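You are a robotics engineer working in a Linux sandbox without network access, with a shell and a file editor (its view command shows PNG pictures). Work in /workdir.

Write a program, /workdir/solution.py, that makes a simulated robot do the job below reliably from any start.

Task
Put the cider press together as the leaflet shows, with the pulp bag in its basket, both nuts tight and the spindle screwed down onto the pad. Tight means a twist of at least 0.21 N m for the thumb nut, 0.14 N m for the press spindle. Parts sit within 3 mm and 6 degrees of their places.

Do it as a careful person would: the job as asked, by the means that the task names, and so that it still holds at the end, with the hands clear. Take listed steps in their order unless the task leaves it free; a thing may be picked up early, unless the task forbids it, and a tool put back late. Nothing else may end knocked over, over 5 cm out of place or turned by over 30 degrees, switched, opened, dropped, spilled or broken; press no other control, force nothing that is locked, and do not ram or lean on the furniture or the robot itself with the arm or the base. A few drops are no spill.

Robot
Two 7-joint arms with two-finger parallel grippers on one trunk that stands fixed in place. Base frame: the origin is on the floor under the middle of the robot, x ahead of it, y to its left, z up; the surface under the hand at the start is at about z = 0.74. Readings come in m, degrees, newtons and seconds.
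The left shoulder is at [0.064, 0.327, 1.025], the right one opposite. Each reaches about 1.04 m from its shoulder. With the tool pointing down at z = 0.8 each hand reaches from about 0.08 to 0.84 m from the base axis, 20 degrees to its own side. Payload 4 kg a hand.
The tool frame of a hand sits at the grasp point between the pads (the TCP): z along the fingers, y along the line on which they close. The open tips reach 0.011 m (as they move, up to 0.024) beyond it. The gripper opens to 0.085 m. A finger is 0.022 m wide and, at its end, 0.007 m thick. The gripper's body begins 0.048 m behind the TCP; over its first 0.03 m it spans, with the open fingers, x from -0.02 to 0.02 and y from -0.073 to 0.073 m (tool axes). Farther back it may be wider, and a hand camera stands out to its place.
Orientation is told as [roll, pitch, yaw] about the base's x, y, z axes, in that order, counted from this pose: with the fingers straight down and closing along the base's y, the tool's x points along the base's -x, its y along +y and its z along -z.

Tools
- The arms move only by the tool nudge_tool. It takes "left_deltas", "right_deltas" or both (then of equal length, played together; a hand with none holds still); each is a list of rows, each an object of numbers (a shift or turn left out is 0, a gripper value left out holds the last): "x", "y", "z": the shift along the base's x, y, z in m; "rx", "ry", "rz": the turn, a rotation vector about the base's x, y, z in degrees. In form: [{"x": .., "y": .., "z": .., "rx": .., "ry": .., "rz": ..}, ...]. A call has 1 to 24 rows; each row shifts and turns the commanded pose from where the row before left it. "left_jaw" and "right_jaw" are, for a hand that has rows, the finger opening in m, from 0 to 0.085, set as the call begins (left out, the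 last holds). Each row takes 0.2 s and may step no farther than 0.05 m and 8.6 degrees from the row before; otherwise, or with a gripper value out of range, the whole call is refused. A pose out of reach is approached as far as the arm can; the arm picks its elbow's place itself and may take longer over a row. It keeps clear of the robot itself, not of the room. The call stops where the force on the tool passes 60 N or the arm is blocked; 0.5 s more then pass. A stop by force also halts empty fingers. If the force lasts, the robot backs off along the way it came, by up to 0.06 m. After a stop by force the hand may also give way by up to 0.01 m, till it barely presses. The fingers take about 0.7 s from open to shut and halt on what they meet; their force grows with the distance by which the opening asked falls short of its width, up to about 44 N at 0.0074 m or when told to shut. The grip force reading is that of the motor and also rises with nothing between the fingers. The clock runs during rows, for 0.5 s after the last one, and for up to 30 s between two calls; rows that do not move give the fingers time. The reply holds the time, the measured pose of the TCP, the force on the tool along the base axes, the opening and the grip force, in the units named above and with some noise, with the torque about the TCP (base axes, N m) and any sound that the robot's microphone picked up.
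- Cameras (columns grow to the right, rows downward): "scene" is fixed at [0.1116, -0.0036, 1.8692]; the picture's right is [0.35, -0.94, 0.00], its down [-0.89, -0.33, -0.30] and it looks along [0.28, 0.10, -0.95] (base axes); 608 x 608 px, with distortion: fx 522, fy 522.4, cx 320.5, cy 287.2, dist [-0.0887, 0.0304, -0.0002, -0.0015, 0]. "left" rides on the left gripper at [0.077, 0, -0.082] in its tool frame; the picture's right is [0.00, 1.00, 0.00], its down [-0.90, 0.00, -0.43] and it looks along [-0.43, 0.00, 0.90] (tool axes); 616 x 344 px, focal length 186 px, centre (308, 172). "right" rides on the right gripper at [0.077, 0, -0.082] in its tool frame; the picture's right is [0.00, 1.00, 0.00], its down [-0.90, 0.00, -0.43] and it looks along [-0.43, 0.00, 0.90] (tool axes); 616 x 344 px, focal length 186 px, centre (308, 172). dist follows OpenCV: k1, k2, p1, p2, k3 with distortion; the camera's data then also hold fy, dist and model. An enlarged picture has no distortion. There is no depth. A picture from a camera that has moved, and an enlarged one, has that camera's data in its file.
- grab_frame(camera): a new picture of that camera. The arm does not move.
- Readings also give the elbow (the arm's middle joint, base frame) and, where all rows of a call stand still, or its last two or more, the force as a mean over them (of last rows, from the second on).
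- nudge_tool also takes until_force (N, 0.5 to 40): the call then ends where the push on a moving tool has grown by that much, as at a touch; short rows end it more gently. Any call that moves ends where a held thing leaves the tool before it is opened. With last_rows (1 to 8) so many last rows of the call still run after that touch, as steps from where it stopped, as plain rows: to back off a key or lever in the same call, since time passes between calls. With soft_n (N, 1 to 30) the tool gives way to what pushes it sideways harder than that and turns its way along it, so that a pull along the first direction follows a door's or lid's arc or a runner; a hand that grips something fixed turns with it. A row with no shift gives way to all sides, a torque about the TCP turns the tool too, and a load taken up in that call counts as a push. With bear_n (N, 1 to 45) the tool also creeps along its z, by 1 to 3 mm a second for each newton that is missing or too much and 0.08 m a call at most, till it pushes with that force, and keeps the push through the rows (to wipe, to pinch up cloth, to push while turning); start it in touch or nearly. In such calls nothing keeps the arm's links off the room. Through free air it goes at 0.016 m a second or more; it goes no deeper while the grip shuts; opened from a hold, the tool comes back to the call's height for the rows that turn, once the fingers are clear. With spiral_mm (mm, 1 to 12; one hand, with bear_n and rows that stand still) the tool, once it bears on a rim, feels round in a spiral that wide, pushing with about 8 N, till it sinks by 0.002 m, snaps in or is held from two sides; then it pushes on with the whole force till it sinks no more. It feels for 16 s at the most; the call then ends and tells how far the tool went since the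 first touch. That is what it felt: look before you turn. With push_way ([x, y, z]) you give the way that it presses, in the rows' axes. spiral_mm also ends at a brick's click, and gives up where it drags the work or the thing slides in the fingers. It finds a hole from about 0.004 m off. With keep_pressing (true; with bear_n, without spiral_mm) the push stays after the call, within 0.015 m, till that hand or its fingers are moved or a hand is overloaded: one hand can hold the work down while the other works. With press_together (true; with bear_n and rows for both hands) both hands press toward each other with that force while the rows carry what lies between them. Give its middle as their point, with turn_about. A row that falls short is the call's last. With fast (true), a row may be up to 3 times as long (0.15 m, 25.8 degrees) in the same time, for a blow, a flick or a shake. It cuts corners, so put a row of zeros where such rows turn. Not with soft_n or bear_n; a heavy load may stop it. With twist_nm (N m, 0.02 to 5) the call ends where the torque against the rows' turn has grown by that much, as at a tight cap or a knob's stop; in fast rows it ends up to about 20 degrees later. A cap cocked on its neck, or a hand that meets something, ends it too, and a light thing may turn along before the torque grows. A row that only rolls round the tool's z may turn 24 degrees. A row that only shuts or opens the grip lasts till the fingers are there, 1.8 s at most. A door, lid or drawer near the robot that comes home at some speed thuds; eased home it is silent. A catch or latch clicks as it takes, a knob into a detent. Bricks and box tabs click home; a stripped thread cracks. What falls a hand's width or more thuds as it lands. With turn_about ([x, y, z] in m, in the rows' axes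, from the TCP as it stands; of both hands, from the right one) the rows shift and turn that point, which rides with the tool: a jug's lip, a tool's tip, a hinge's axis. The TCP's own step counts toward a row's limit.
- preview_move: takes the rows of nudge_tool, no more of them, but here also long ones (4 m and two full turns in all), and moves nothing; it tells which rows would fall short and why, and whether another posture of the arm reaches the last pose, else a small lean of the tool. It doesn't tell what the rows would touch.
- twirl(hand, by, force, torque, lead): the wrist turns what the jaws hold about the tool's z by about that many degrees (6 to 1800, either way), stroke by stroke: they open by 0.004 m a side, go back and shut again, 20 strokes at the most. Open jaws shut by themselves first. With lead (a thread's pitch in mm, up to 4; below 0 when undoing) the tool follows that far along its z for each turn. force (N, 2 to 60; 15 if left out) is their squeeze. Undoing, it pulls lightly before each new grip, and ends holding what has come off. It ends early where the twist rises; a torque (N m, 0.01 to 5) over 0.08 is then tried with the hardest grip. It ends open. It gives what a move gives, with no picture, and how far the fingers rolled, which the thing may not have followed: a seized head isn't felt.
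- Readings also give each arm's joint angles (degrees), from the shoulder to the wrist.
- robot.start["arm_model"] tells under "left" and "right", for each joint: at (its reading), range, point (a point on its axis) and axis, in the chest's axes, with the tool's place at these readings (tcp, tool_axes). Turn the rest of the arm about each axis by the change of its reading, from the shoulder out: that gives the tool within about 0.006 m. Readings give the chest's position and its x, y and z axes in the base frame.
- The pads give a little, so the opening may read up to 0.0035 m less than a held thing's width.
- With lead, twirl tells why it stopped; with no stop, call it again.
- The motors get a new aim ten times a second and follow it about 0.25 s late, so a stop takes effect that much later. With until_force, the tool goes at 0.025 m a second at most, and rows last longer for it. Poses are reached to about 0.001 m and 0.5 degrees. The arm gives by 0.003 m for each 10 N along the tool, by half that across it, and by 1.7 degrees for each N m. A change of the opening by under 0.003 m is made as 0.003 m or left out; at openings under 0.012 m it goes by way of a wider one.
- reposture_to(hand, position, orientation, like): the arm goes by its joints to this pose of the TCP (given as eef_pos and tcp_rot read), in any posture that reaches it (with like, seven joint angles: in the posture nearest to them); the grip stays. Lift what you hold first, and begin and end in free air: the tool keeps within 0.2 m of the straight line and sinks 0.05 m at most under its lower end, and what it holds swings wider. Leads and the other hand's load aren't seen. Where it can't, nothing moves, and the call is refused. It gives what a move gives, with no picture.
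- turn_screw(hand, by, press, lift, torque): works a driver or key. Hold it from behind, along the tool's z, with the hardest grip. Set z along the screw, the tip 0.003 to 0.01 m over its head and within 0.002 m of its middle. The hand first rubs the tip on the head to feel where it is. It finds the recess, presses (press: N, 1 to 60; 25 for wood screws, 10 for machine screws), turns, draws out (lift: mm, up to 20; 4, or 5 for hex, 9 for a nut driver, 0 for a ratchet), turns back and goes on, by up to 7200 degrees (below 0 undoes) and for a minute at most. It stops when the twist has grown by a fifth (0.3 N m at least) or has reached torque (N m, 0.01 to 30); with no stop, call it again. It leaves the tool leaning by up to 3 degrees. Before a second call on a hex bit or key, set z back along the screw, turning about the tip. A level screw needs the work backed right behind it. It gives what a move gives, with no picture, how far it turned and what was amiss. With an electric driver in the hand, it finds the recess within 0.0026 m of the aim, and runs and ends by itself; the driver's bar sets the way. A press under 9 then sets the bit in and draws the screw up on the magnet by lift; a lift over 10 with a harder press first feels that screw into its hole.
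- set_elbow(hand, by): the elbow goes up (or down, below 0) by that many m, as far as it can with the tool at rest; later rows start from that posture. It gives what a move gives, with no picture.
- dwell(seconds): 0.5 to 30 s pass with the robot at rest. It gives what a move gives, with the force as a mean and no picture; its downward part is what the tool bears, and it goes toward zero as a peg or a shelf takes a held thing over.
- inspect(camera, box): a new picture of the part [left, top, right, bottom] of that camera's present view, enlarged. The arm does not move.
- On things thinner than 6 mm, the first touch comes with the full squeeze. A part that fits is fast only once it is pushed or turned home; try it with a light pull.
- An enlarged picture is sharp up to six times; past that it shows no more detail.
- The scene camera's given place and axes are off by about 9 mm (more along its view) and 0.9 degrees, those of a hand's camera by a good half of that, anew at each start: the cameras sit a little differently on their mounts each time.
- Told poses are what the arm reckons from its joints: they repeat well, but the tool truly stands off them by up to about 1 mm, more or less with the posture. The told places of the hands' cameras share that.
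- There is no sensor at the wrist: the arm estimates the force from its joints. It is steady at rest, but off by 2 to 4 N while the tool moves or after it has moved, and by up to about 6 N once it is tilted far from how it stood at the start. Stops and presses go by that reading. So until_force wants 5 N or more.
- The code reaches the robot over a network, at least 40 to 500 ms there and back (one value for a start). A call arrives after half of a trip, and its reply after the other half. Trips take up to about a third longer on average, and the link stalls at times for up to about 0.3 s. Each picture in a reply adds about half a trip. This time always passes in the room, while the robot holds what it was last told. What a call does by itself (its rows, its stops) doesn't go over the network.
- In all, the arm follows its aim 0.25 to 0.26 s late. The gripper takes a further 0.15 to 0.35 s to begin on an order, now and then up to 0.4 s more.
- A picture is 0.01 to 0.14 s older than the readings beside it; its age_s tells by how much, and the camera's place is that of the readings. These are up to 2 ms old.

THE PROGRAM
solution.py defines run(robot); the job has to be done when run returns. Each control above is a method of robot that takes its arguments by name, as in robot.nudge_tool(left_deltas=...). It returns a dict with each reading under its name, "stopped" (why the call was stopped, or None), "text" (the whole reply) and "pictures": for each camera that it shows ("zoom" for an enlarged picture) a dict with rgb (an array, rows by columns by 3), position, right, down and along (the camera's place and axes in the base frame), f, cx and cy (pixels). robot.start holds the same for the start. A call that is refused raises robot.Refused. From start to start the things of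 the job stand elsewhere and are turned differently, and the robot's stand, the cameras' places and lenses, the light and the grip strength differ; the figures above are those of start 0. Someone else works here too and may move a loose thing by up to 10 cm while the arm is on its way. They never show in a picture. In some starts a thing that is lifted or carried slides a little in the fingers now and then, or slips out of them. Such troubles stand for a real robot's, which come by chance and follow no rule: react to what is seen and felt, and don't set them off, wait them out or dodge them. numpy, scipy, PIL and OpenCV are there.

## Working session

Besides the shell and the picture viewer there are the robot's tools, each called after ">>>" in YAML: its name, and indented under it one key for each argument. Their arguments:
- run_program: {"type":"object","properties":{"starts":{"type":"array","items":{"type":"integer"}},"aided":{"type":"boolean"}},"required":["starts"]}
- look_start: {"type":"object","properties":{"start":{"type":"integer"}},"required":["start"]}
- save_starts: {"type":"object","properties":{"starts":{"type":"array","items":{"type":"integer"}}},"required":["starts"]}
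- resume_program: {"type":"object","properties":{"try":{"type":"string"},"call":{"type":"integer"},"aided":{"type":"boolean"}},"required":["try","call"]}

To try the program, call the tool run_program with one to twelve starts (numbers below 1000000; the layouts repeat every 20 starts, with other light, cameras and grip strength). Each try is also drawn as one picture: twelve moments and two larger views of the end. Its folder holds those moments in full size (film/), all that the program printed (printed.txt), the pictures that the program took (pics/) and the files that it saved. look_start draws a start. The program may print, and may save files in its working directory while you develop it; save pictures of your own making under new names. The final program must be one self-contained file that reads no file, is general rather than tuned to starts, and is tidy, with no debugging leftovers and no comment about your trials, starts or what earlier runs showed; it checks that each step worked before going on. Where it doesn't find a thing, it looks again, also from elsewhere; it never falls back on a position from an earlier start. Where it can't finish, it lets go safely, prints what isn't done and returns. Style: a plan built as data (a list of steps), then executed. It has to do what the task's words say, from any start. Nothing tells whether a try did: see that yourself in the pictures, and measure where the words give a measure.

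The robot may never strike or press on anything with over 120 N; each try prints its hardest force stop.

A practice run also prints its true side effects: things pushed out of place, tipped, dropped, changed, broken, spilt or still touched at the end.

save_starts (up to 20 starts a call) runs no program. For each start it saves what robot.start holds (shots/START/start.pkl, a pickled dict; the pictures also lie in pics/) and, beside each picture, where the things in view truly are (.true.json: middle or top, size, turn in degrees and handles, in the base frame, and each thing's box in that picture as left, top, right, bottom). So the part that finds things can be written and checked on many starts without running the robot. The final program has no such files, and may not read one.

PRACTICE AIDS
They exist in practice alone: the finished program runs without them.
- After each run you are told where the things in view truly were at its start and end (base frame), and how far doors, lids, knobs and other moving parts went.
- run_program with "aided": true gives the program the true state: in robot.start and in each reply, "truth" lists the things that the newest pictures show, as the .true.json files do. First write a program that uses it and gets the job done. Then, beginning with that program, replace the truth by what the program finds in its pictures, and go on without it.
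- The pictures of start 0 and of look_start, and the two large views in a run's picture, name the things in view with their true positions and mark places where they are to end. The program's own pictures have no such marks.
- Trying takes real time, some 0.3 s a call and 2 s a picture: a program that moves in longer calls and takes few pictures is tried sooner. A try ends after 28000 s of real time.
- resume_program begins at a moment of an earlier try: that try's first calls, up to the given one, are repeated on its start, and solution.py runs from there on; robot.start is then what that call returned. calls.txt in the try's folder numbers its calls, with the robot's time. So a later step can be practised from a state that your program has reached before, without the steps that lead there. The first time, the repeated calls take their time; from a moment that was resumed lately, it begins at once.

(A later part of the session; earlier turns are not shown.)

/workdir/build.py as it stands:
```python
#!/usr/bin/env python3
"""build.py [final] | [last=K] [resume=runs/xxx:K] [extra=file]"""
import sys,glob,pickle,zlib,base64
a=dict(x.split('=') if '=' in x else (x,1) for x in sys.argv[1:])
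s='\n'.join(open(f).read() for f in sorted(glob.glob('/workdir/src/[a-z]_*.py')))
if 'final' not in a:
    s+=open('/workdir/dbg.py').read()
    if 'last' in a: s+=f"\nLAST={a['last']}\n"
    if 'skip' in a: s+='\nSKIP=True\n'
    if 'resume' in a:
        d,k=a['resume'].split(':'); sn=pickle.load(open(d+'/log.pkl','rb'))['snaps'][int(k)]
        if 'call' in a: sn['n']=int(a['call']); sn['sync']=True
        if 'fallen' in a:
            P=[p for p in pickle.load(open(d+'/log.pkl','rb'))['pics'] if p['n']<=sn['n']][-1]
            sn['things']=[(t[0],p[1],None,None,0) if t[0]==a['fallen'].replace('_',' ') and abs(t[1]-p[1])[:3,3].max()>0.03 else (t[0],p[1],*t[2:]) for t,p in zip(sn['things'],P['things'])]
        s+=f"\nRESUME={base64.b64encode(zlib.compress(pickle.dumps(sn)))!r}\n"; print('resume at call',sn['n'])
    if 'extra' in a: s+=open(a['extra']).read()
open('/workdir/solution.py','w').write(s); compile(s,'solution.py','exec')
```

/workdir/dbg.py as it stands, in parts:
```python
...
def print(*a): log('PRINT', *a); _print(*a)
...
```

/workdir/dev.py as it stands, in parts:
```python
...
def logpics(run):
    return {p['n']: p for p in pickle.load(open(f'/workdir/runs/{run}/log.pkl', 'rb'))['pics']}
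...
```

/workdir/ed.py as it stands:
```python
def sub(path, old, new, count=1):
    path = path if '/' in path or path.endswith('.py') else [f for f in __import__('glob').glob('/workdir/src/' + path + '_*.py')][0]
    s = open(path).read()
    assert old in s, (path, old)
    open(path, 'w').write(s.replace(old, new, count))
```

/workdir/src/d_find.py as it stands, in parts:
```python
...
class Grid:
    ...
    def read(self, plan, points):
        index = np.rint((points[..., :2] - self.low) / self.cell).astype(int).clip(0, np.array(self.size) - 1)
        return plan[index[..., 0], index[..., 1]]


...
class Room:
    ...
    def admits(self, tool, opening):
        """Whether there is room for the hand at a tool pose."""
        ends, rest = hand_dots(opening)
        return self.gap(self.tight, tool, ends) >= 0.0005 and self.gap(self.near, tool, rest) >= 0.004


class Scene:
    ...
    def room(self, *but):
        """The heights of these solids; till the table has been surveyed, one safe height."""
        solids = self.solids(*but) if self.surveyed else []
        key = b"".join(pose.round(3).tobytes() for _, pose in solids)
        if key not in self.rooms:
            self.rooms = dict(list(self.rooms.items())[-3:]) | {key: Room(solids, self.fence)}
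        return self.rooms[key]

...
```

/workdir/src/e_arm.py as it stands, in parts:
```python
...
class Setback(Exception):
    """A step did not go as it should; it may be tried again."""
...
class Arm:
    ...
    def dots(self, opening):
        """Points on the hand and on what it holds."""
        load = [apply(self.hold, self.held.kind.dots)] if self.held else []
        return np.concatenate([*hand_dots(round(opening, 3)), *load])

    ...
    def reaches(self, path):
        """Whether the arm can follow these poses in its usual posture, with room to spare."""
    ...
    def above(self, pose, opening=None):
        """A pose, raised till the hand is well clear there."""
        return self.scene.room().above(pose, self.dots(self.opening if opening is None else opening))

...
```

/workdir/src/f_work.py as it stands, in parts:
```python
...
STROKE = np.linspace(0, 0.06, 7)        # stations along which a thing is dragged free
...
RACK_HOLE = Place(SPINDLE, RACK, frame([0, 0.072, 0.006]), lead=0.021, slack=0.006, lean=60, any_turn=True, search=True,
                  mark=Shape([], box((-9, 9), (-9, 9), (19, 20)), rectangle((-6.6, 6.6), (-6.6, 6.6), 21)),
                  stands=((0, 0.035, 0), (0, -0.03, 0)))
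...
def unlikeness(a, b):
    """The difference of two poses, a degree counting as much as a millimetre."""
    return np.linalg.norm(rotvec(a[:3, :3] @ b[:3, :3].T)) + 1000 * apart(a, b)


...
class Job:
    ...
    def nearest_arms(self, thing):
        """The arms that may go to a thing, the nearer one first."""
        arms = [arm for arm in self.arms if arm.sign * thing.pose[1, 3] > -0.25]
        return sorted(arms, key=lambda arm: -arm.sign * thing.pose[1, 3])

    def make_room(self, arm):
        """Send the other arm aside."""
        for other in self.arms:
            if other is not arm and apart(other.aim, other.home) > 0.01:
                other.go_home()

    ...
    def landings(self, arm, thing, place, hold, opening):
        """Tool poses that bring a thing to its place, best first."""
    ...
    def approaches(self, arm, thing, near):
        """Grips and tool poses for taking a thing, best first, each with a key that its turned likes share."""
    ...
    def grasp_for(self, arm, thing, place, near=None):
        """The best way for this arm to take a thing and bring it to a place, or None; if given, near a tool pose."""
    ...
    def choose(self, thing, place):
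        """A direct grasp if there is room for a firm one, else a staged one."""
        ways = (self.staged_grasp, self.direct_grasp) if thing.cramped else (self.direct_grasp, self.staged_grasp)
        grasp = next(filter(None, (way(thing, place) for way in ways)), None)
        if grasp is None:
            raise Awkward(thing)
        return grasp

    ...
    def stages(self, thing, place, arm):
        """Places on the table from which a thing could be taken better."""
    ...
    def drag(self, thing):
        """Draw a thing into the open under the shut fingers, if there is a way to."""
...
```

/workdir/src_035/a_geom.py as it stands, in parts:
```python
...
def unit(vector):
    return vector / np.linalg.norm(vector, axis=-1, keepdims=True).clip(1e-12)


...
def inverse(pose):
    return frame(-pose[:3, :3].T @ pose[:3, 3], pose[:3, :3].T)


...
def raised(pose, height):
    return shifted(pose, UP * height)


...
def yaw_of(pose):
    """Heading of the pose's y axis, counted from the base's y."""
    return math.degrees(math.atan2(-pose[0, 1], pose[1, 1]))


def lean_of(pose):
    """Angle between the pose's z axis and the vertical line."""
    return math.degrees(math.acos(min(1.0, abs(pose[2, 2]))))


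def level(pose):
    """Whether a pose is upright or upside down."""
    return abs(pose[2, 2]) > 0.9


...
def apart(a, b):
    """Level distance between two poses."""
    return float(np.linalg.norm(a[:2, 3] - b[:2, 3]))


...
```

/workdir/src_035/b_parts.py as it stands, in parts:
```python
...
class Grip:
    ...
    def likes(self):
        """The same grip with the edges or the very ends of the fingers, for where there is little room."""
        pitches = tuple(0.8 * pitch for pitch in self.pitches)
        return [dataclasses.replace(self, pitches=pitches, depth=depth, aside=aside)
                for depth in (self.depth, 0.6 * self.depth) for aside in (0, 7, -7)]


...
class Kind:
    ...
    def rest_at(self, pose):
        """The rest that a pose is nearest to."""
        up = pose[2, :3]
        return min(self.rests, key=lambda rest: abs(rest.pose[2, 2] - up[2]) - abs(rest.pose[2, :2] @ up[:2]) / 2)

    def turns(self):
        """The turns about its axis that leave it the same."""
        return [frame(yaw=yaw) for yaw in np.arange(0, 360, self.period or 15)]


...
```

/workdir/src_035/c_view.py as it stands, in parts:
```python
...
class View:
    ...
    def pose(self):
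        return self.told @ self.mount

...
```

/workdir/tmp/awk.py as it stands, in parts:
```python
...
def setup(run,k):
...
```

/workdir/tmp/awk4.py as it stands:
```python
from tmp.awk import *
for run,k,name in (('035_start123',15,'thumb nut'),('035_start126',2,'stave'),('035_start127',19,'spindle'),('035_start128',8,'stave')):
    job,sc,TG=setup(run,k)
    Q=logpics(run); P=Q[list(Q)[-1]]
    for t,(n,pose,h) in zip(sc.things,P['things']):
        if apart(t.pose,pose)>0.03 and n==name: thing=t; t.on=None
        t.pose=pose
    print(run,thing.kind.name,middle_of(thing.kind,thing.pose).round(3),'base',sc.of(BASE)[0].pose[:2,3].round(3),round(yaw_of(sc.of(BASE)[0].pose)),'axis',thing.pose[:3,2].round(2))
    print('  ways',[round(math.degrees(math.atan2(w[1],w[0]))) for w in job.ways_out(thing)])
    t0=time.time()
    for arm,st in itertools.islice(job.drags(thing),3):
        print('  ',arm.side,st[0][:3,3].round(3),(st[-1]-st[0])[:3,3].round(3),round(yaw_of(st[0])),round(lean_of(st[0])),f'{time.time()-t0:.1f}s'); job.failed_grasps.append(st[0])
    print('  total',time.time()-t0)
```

```bash
cd /workdir && cat > tmp/e4.py <<'EOF'
from ed import sub
sub('f','patience -= setback.cost','patience -= getattr(setback, "cost", Setback.cost)')
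sub('f','''        """Level directions in which a thing can slide away from its neighbours, the roomiest first."""''',
'''        """Level directions in which a thing can slide away from its neighbours; first the new, roomy and sideways."""''')
sub('f','''        middle, ways = dots.mean(0), []
''','''        middle, ways = dots.mean(0), {}
''')
sub('f','''                ways.append(way)
        return sorted(ways, key=lambda way: -room.grid.read(room.free, dots + way * STROKE[-1]).mean())
''','''                cost = sum(way @ other > 0.7 for other in thing.drags) + 0.05 * abs(way @ thing.pose[:3, 2])
                ways[cost - room.grid.read(room.free, dots + way * STROKE[-1]).mean()] = way
        return [ways[cost] for cost in sorted(ways)]
''')
sub('f','''            if all(unlikeness(stroke[0], other) > 40 for other in self.failed_grasps):
                if all(room.admits(raised(pose, -0.004), 0.0) for pose in stroke):
                    yield from ((arm, stroke) for arm in self.nearest_arms(thing)
                                if arm.reaches([arm.above(stroke[0], 0.0), *stroke]))
''','''            if all(room.admits(raised(pose, -0.004), 0.0) for pose in stroke):
                yield from ((arm, stroke) for arm in self.nearest_arms(thing)
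                            if arm.reaches([arm.above(stroke[0], 0.0), *stroke]))
''')
sub('f','''            self.failed_grasps.append(stroke[0])
            self.make_room(arm)
''','''            thing.drags += (unit((stroke[-1] - stroke[0])[:3, 3]),)
            self.make_room(arm)
''')
sub('f','''        thing.beds = ((thing.on, thing.pose),)
''','''        thing.beds, thing.drags = ((thing.on, thing.pose),), ()
''')
sub('d','''    arm: "Arm" = None                   # the arm that held it last
''','''    drags: tuple = ()                   # the directions in which it was dragged to make room
    arm: "Arm" = None                   # the arm that held it last
''')
EOF
./py tmp/e4.py; sed -i 's/job.failed_grasps.append(st\[0\])/break/' tmp/awk4.py; ./py tmp/awk4.py; ./py build.py skip last=20 resume=runs/035_start127:19 call=831 fallen=spindle
```

```text
035_start123 thumb nut [0.516 0.089 0.754] base [0.392 0.098] -172 axis [ 0.05 -1.    0.  ]
  ways [0, -15, 15, -30, -45, -60, -75, -90, -105, -120]
   left [0.52  0.079 0.794] [0.06 0.   0.  ] 90 40 0.1s
  total 0.09077072143554688
035_start126 stave [0.543 0.066 0.776] base [ 0.501 -0.04 ] -95 axis [-0.26 -0.69  0.68]
  ways [-15, 0, -30, 15]
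   left [0.521 0.043 0.837] [ 0.058 -0.016  0.   ] 90 20 0.0s
  total 0.04088115692138672
035_start127 spindle [0.523 0.089 0.778] base [ 0.467 -0.001] 19 axis [-0.29 -0.48  0.83]
  ways [30, 120, 135, 45, 105, 15, 150, 60, 90, 75, 0]
   left [0.512 0.088 0.843] [0.052 0.03  0.   ] -90 40 0.1s
  total 0.08999037742614746
035_start128 stave [0.539 0.127 0.792] base [0.476 0.075] 15 axis [ 0.66 -0.75  0.01]
  ways [45, 60, 30, 75, 90, 15, 105, 120, -15, -30, -45, 135]
   left [0.529 0.14  0.823] [0.042 0.042 0.   ] -90 40 0.1s
  total 0.06543445587158203
resume at call 831
```

>>> resume_program:
  try: "035_start127"
  call: 831
  aided: true

```text
start 127: the program ran to its end; ended at 2308 s after 117 calls; force stops 0; side effects: none; picture: runs/041_start127/film.png
truly, at the start (base frame, m): press base middle [0.471, -0.012, 0.831], turned 19.0 degrees; pocket ring middle [0.372, 0.247, 0.752], turned -122.0 degrees; stave middle [0.529, 0.424, 0.792], turned -92.0 degrees; stave middle [0.527, 0.358, 0.792], turned -92.0 degrees; stave middle [0.525, 0.292, 0.792], turned -92.0 degrees; stave middle [0.523, 0.226, 0.792], turned -92.0 degrees; stave middle [0.574, 0.423, 0.792], turned -92.0 degrees; stave middle [0.572, 0.357, 0.792], turned -92.0 degrees; stave middle [0.57, 0.291, 0.792], turned -92.0 degrees; stave middle [0.568, 0.225, 0.792], turned -92.0 degrees; top hoop middle [0.359, -0.309, 0.75], turned 1.0 degrees; pulp bag middle [0.407, 0.46, 0.784], turned -45.0 degrees; pressing plate middle [0.321, -0.473, 0.755], turned 18.0 degrees; pressure pad middle [0.473, -0.345, 0.748], turned 175.0 degrees; cross beam middle [0.627, -0.332, 0.748], turned 44.0 degrees; thumb nut middle [0.44, -0.504, 0.747], turned -144.0 degrees
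truly, at the end (base frame, m): press base middle [0.471, -0.012, 0.831], turned 19.0 degrees; pocket ring middle [0.468, -0.002, 0.788], turned -116.0 degrees; stave middle [0.503, -0.043, 0.826], turned -138.0 degrees; stave middle [0.427, -0.038, 0.826], turned -49.0 degrees; stave middle [0.432, 0.038, 0.826], turned -139.0 degrees; stave middle [0.508, 0.033, 0.826], turned -48.0 degrees; stave middle [0.521, -0.006, 0.826], turned 87.0 degrees; stave middle [0.465, -0.057, 0.826], turned 176.0 degrees; stave middle [0.414, 0.001, 0.826], turned -93.0 degrees; stave middle [0.471, 0.051, 0.826], turned -3.0 degrees; top hoop middle [0.466, -0.003, 0.865], turned 20.0 degrees; pulp bag middle [0.467, -0.001, 0.826], turned -101.0 degrees; pressing plate middle [0.468, -0.002, 0.863], turned 81.0 degrees; pressure pad middle [0.469, -0.003, 0.88], turned -151.0 degrees; cross beam middle [0.468, -0.002, 0.904], turned 19.0 degrees; thumb nut middle [0.356, -0.039, 0.919], turned 15.0 degrees
start the spindle on its thread: the spindle cannot be taken as it lies
start the spindle on its thread: the spindle cannot be taken as it lies
start the spindle on its thread: the spindle cannot be taken as it lies
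start the spindle on its thread: the spindle cannot be taken as it lies
start the spindle on its thread: the spindle cannot be taken as it lies
start the spindle on its thread: the spindle cannot be taken as it lies
start the spindle on its thread: the spindle cannot be taken as it lies
start the spindle on its thread: the spindle cannot be taken as it lies
start the spindle on its thread: the spindle cannot be taken as it lies
Stopped: the spindle cannot be taken as it lies. Not done: start the spindle on its thread; tighten the spindle; take the hands away
```

```bash
cd /workdir && grep -E "^(SEEK|PRINT|CHOOSE|LOCATE)|bear_n=5 push|until_force=6.*STOP" runs/041_start127/log.txt | cut -c1-215
```

```text
CHOOSE spindle left (0, 0, 85) yaw 47 lean 0 final 0.1s
LOCATE spindle [ -30.6  -15.2 -143.4  -21.7   24.6   -4.2]  20.5s
PRINT start the spindle on its thread: the spindle cannot be taken as it lies
SEEK spindle [0.535 0.11  0.744] 19 34 
PRINT start the spindle on its thread: the spindle cannot be taken as it lies
#850 nudge_ l deltas=23r[0.0,0.0,-68.9,0.0,-0.0,0.0] until_force=6 t=1923.7 p=[512.4 87. 844.1] e=[0.8 -0.1 3.1][0.2 -0.2 -0.2] F=[0 -1 5] Tz=-0.08 w=0.0 q=[4 41 -2 105 -58 47 -50] STOP=stopped in row 23 (left hand)
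#851 nudge_ l deltas=15r[51.1,30.1,0.0,-0.2,0.2,0.2] bear_n=5 push_way=[0, 0, -1] t=1927.4 p=[563.5 117.1 835.6] e=[-0. 0. -8.5][0.1 0.2 -0.2] F=[-2 -1 3] Tz=0.14 w=0.0 q=[2 46 0 94 -54 53 -53]
SEEK spindle [0.533 0.108 0.742] 17 32 
PRINT start the spindle on its thread: the spindle cannot be taken as it lies
#865 nudge_ r deltas=24r[0.0,0.0,-71.7,0.0,0.0,0.0] until_force=6 t=1984.2 p=[509.4 85.9 845. ] e=[0.8 -0.5 4.2][-0.1 0.1 0.1] F=[-2 0 1] Tz=0.24 w=0.0 q=[53 69 -22 41 52 98 50] STOP=stopped in row 24 (right hand): 
#866 nudge_ r deltas=16r[-30.8,52.4,0.0,0.1,-0.1,-0.1] bear_n=5 push_way=[0, 0, -1] t=1988.0 p=[478.9 138.5 806.3] e=[0.3 0.2 -38.7][-0.2 0.1 0.1] F=[-2 0 1] Tz=0.11 w=0.0 q=[60 79 -21 25 52 103 52]
SEEK spindle [0.535 0.11  0.744] 19 34 
PRINT start the spindle on its thread: the spindle cannot be taken as it lies
#879 nudge_ l deltas=16r[52.0,30.0,0.0,0.0,0.0,0.0] bear_n=5 push_way=[0, 0, -1] t=2038.4 p=[563.4 118.2 832.2] e=[-0.4 1.1 -8.8][0.1 -0. -0.2] F=[-2 -1 2] Tz=0.13 w=0.0 q=[-2 47 -6 94 -49 50 -55]
SEEK spindle [0.536 0.11  0.744] 19 34 
PRINT start the spindle on its thread: the spindle cannot be taken as it lies
#895 nudge_ r deltas=15r[-30.0,52.0,0.0,0.0,0.0,0.0] bear_n=5 push_way=[0, 0, -1] t=2098.4 p=[478.5 139.6 818. ] e=[-0.3 1.1 -21.8][0.1 0.3 -0.2] F=[-1 1 -1] Tz=-0.18 w=0.0 q=[60 78 -20 24 51 104 53]
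SEEK spindle [0.535 0.109 0.742] 18 33 
PRINT start the spindle on its thread: the spindle cannot be taken as it lies
#907 nudge_ l deltas=24r[0.0,0.0,-69.5,0.0,0.0,-0.0] until_force=6 t=2148.0 p=[512.4 87.4 843.5] e=[0.1 0.3 3. ][-0.1 0. -0.1] F=[-1 0 3] Tz=0.08 w=0.0 q=[-1 42 -10 104 -53 43 -53] STOP=stopped in row 24 (left hand)
#908 nudge_ l deltas=15r[51.8,29.7,0.0,0.1,-0.0,0.1] bear_n=5 push_way=[0, 0, -1] t=2151.6 p=[565.5 117.8 834.9] e=[1.3 0.7 -8.6][0.2 0.2 -0.1] F=[-2 -2 2] Tz=0.19 w=0.0 q=[-2 47 -6 94 -48 50 -56]
SEEK spindle [0.536 0.11  0.743] 19 34 
PRINT start the spindle on its thread: the spindle cannot be taken as it lies
#924 nudge_ r deltas=15r[-30.0,52.0,0.0,0.0,0.0,0.0] bear_n=5 push_way=[0, 0, -1] t=2211.8 p=[478.4 138.1 812.8] e=[-0.8 0.1 -26.2][-0.1 -0.2 0. ] F=[-2 1 1] Tz=0.13 w=0.0 q=[60 78 -19 26 50 103 52]
SEEK spindle [0.535 0.109 0.742] 21 34 
PRINT start the spindle on its thread: the spindle cannot be taken as it lies
#936 nudge_ l deltas=24r[0.0,0.0,-71.5,0.0,0.0,-0.0] until_force=6 t=2260.1 p=[511.4 88.2 842.9] e=[-0. 0.5 4.5][-0.2 0.2 -0. ] F=[-2 0 4] Tz=0.11 w=0.0 q=[-1 42 -9 104 -54 44 -52] STOP=stopped in row 24 (left hand)
#937 nudge_ l deltas=15r[52.0,29.5,0.0,0.2,-0.2,0.0] bear_n=5 push_way=[0, 0, -1] t=2263.8 p=[563.7 118.8 834. ] e=[0.3 1.1 -8.9][-0.2 0.2 -0. ] F=[-3 -2 4] Tz=0.25 w=0.0 q=[-2 47 -6 94 -50 51 -55]
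SEEK spindle [0.535 0.11  0.743] 19 34 
PRINT start the spindle on its thread: the spindle cannot be taken as it lies
PRINT Stopped: the spindle cannot be taken as it lies. Not done: start the spindle on its thread; tighten the spindle; take the hands away
```

```bash
cd /workdir && cat > tmp/e5.py <<'EOF'
from ed import sub
sub('f','''        turns, grips = kind.turns() if level(thing.pose) else [np.eye(4)], kind.rest_at(thing.pose).grips
        grips = grips + [like for grip in grips for like in grip.likes() if thing.cramped]
''','''        turns, grips = kind.turns() if level(thing.pose) else [np.eye(4)], kind.rest_at(thing.pose).grips
        if thing.cramped:
            spares = grips if level(thing.pose) else [grip for rest in kind.rests for grip in rest.grips]
            grips = grips + [like for grip in spares for like in grip.likes()]
''')
EOF
./py tmp/e5.py; cat > tmp/awk5.py <<'EOF'
from tmp.awk import *
for run,k,name in (('035_start123',15,'thumb nut'),('035_start126',2,'stave'),('035_start127',19,'spindle'),('035_start128',8,'stave')):
    job,sc,TG=setup(run,k)
    Q=logpics(run); P=Q[list(Q)[-1]]
    for t,(n,pose,h) in zip(sc.things,P['things']):
        if apart(t.pose,pose)>0.03 and n==name: thing=t; t.on=None
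        t.pose=pose
    thing.cramped=True; t0=time.time()
    room=sc.room(thing)
    for arm in job.arms:
        A=job.approaches(arm,thing,None); ok=[(g,t) for g,t,k in A if room.admits(t,g.opening/1000)]
        print(run,arm.side,len(A),len(ok),sum(arm.reaches([raised(t,0.06),t]) for g,t in ok),{(g.point,g.aside,round(g.depth)) for g,t in ok})
    try:
        g=job.choose(thing,TG[k]); print('   ',g.arm.side,g.grip.point,g.grip.aside,g.grip.depth,round(lean_of(g.tool)),round(yaw_of(g.tool)),g.tool[2,1].round(2),g.place is RACK_HOLE,round(lean_of(g.place.seat)))
    except Awkward: print('   awkward')
    print('   ',time.time()-t0)
EOF
./py tmp/awk5.py
```

```text
035_start123 left 568 0 0 set()
035_start123 right 568 0 0 set()
   awkward
    98.38022232055664
035_start126 left 868 42 42 {((0, 0, 78), 7, 8), ((0, 0, 78), 7, 5), ((0, 0, 78), 0, 5), ((0, 0, 78), -7, 8), ((0, 0, 78), -7, 5), ((0, 0, 78), 0, 8), ((0, 0, 14), -7, 5)}
035_start126 right 868 42 42 {((0, 0, 78), 7, 8), ((0, 0, 78), 7, 5), ((0, 0, 78), 0, 5), ((0, 0, 78), -7, 8), ((0, 0, 78), -7, 5), ((0, 0, 78), 0, 8), ((0, 0, 14), -7, 5)}
    left (0, 0, 14) -7 4.8 7 68 0.02 False 90
    1.3721747398376465
035_start127 left 546 83 83 {((0, 0, 35), 7, 10), ((0, 0, 30), 7, 10), ((0, 0, 14), 7, 10), ((0, 0, 35), 0, 10), ((0, 0, 35), 7, 6), ((0, 0, 30), 0, 10), ((0, 0, 48), 7, 10), ((0, 0, 30), 7, 6), ((0, 0, 14), 0, 10), ((0, 0, 35), -7, 10), ((0, 0, 35), 0, 6), ((0, 0, 14), -7, 10), ((0, 0, 14), 7, 6), ((0, 0, 30), -7, 10), ((0, 0, 30), 0, 6), ((0, 0, 48), 7, 6), ((0, 0, 35), -7, 6), ((0, 0, 48), 0, 6), ((0, 0, 14), 0, 6), ((0, 0, 14), -7, 6), ((0, 0, 30), -7, 6)}
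035_start127 right 546 83 16 {((0, 0, 35), 7, 10), ((0, 0, 30), 7, 10), ((0, 0, 14), 7, 10), ((0, 0, 35), 0, 10), ((0, 0, 35), 7, 6), ((0, 0, 30), 0, 10), ((0, 0, 48), 7, 10), ((0, 0, 30), 7, 6), ((0, 0, 14), 0, 10), ((0, 0, 35), -7, 10), ((0, 0, 35), 0, 6), ((0, 0, 14), -7, 10), ((0, 0, 14), 7, 6), ((0, 0, 30), -7, 10), ((0, 0, 30), 0, 6), ((0, 0, 48), 7, 6), ((0, 0, 35), -7, 6), ((0, 0, 48), 0, 6), ((0, 0, 14), 0, 6), ((0, 0, 14), -7, 6), ((0, 0, 30), -7, 6)}
    left (0, 0, 14) 7 10 0 -121 0.0 False 0
    1.3142242431640625
035_start128 left 868 0 0 set()
035_start128 right 868 0 0 set()
   awkward
    166.0299105644226
```

```bash
cd /workdir && cat > tmp/e6.py <<'EOF'
from ed import sub
sub('f','''    def approaches(self, arm, thing, near):
        """Grips and tool poses for taking a thing, best first, each with a key that its turned likes share."""
        kind, options = thing.kind, []
''','''    def approaches(self, arm, thing, near=None):
        """Grips and tool poses that have room at a thing, best first, each with a key that its turned likes share."""
        kind, room, options = thing.kind, self.scene.room(thing, thing.on), []
''')
sub('f','''        return [option[1:] for option in sorted(options, key=lambda option: option[0])]
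''','''        options.sort(key=lambda option: option[0])
        return ((grip, tool, key) for _, grip, tool, key in options if room.admits(tool, grip.opening / 1000))
''')
sub('f','''        room, lands = self.scene.room(thing, thing.on), {}
        for grip, tool, key in self.approaches(arm, thing, near):
            opening = grip.opening / 1000
            if not room.admits(tool, opening):
                continue
            if key not in lands:
                lands[key] = any(True for _ in self.landings(arm, thing, place, inverse(tool) @ thing.pose, opening))
''','''        lands = {}
        for grip, tool, key in self.approaches(arm, thing, near):
            if key not in lands:
                hold = inverse(tool) @ thing.pose
                lands[key] = any(True for _ in self.landings(arm, thing, place, hold, grip.opening / 1000))
''')
sub('f','''        grasps = (self.grasp_for(arm, thing, stage) for arm in self.nearest_arms(thing)
                  for stage in self.stages(thing, place, arm))
''','''        arms = [arm for arm in self.nearest_arms(thing) if any(self.approaches(arm, thing))]
        grasps = (self.grasp_for(arm, thing, stage) for arm in arms for stage in self.stages(thing, place, arm))
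''')
EOF
./py tmp/e6.py; sed -i 's/A=job.approaches(arm,thing,None)/A=list(job.approaches(arm,thing,None))/; s/,{(g.point.*)$/)/' tmp/awk5.py; ./py tmp/awk5.py;  ./py build.py skip last=20 resume=runs/035_start127:19 call=831 fallen=spindle
```

```text
035_start123 left 0 0 0
035_start123 right 0 0 0
   awkward
    1.3112947940826416
035_start126 left 42 42 42
035_start126 right 42 42 42
    left (0, 0, 14) -7 4.8 7 68 0.02 False 90
    1.7359390258789062
035_start127 left 83 83 83
035_start127 right 83 83 16
    left (0, 0, 14) 7 10 0 -121 0.0 False 0
    1.4983141422271729
035_start128 left 0 0 0
035_start128 right 0 0 0
   awkward
    2.3356447219848633
resume at call 831
```

>>> resume_program:
  try: "035_start127"
  call: 831
  aided: true

```text
start 127: the program ran to its end; ended at 2052 s after 76 calls; force stops 0; side effects: none; picture: runs/042_start127/film.png
truly, at the start (base frame, m): press base middle [0.471, -0.012, 0.831], turned 19.0 degrees; pocket ring middle [0.372, 0.247, 0.752], turned -122.0 degrees; stave middle [0.529, 0.424, 0.792], turned -92.0 degrees; stave middle [0.527, 0.358, 0.792], turned -92.0 degrees; stave middle [0.525, 0.292, 0.792], turned -92.0 degrees; stave middle [0.523, 0.226, 0.792], turned -92.0 degrees; stave middle [0.574, 0.423, 0.792], turned -92.0 degrees; stave middle [0.572, 0.357, 0.792], turned -92.0 degrees; stave middle [0.57, 0.291, 0.792], turned -92.0 degrees; stave middle [0.568, 0.225, 0.792], turned -92.0 degrees; top hoop middle [0.359, -0.309, 0.75], turned 1.0 degrees; pulp bag middle [0.407, 0.46, 0.784], turned -45.0 degrees; pressing plate middle [0.321, -0.473, 0.755], turned 18.0 degrees; pressure pad middle [0.473, -0.345, 0.748], turned 175.0 degrees; cross beam middle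 [0.627, -0.332, 0.748], turned 44.0 degrees; thumb nut middle [0.44, -0.504, 0.747], turned -144.0 degrees
truly, at the end (base frame, m): press base middle [0.471, -0.012, 0.831], turned 19.0 degrees; pocket ring middle [0.468, -0.002, 0.788], turned -116.0 degrees; stave middle [0.503, -0.043, 0.826], turned -138.0 degrees; stave middle [0.427, -0.038, 0.826], turned -49.0 degrees; stave middle [0.432, 0.038, 0.826], turned -139.0 degrees; stave middle [0.508, 0.033, 0.826], turned -48.0 degrees; stave middle [0.521, -0.006, 0.826], turned 87.0 degrees; stave middle [0.465, -0.057, 0.826], turned 176.0 degrees; stave middle [0.414, 0.001, 0.826], turned -93.0 degrees; stave middle [0.471, 0.051, 0.826], turned -3.0 degrees; top hoop middle [0.466, -0.003, 0.865], turned 20.0 degrees; pulp bag middle [0.467, -0.001, 0.826], turned -101.0 degrees; pressing plate middle [0.468, -0.002, 0.863], turned 81.0 degrees; pressure pad middle [0.469, -0.003, 0.88], turned -151.0 degrees; cross beam middle [0.468, -0.002, 0.904], turned 19.0 degrees; thumb nut middle [0.356, -0.04, 0.919], turned 15.0 degrees
start the spindle on its thread: the spindle cannot be taken as it lies
The press is put together.
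```

```bash
cd /workdir
tmp/simall 0 28; ./py build.py
```

```text
28
1 L 1 ok 6s ring:l16 late:r8 [9] 3x elbow
11 L 11 ok 10s ndle:l0T ndle:l38R 
17 L 17 ok 10s  nut:r0T ndle:l0T ndle:l38R 
20 L 0 ok 39s ring:l8 late:r45T late:r45T  pad:l38T  pad:r0T  pad:r45T  nut:l45T  nut:r52T  nut:r0T  nut:r38T  nut:r16T 
21 L 1 ok 7s ring:l16 late:r16 [8] 3x elbow|[9] 3x elbow
23 L 3 ok 14s late:r45T  pad:r8T  pad:r45T ndle:l8T ndle:r36R [13] 3x elbow
25 L 5 ok 10s  pad:r36T  nut:r36T  nut:r38T  nut:r52T  nut:r38T 
27 L 7 ok 14s  bag:l0T  bag:l45T  pad:r0T  pad:r45T  nut:r38T ndle:l36R 
```

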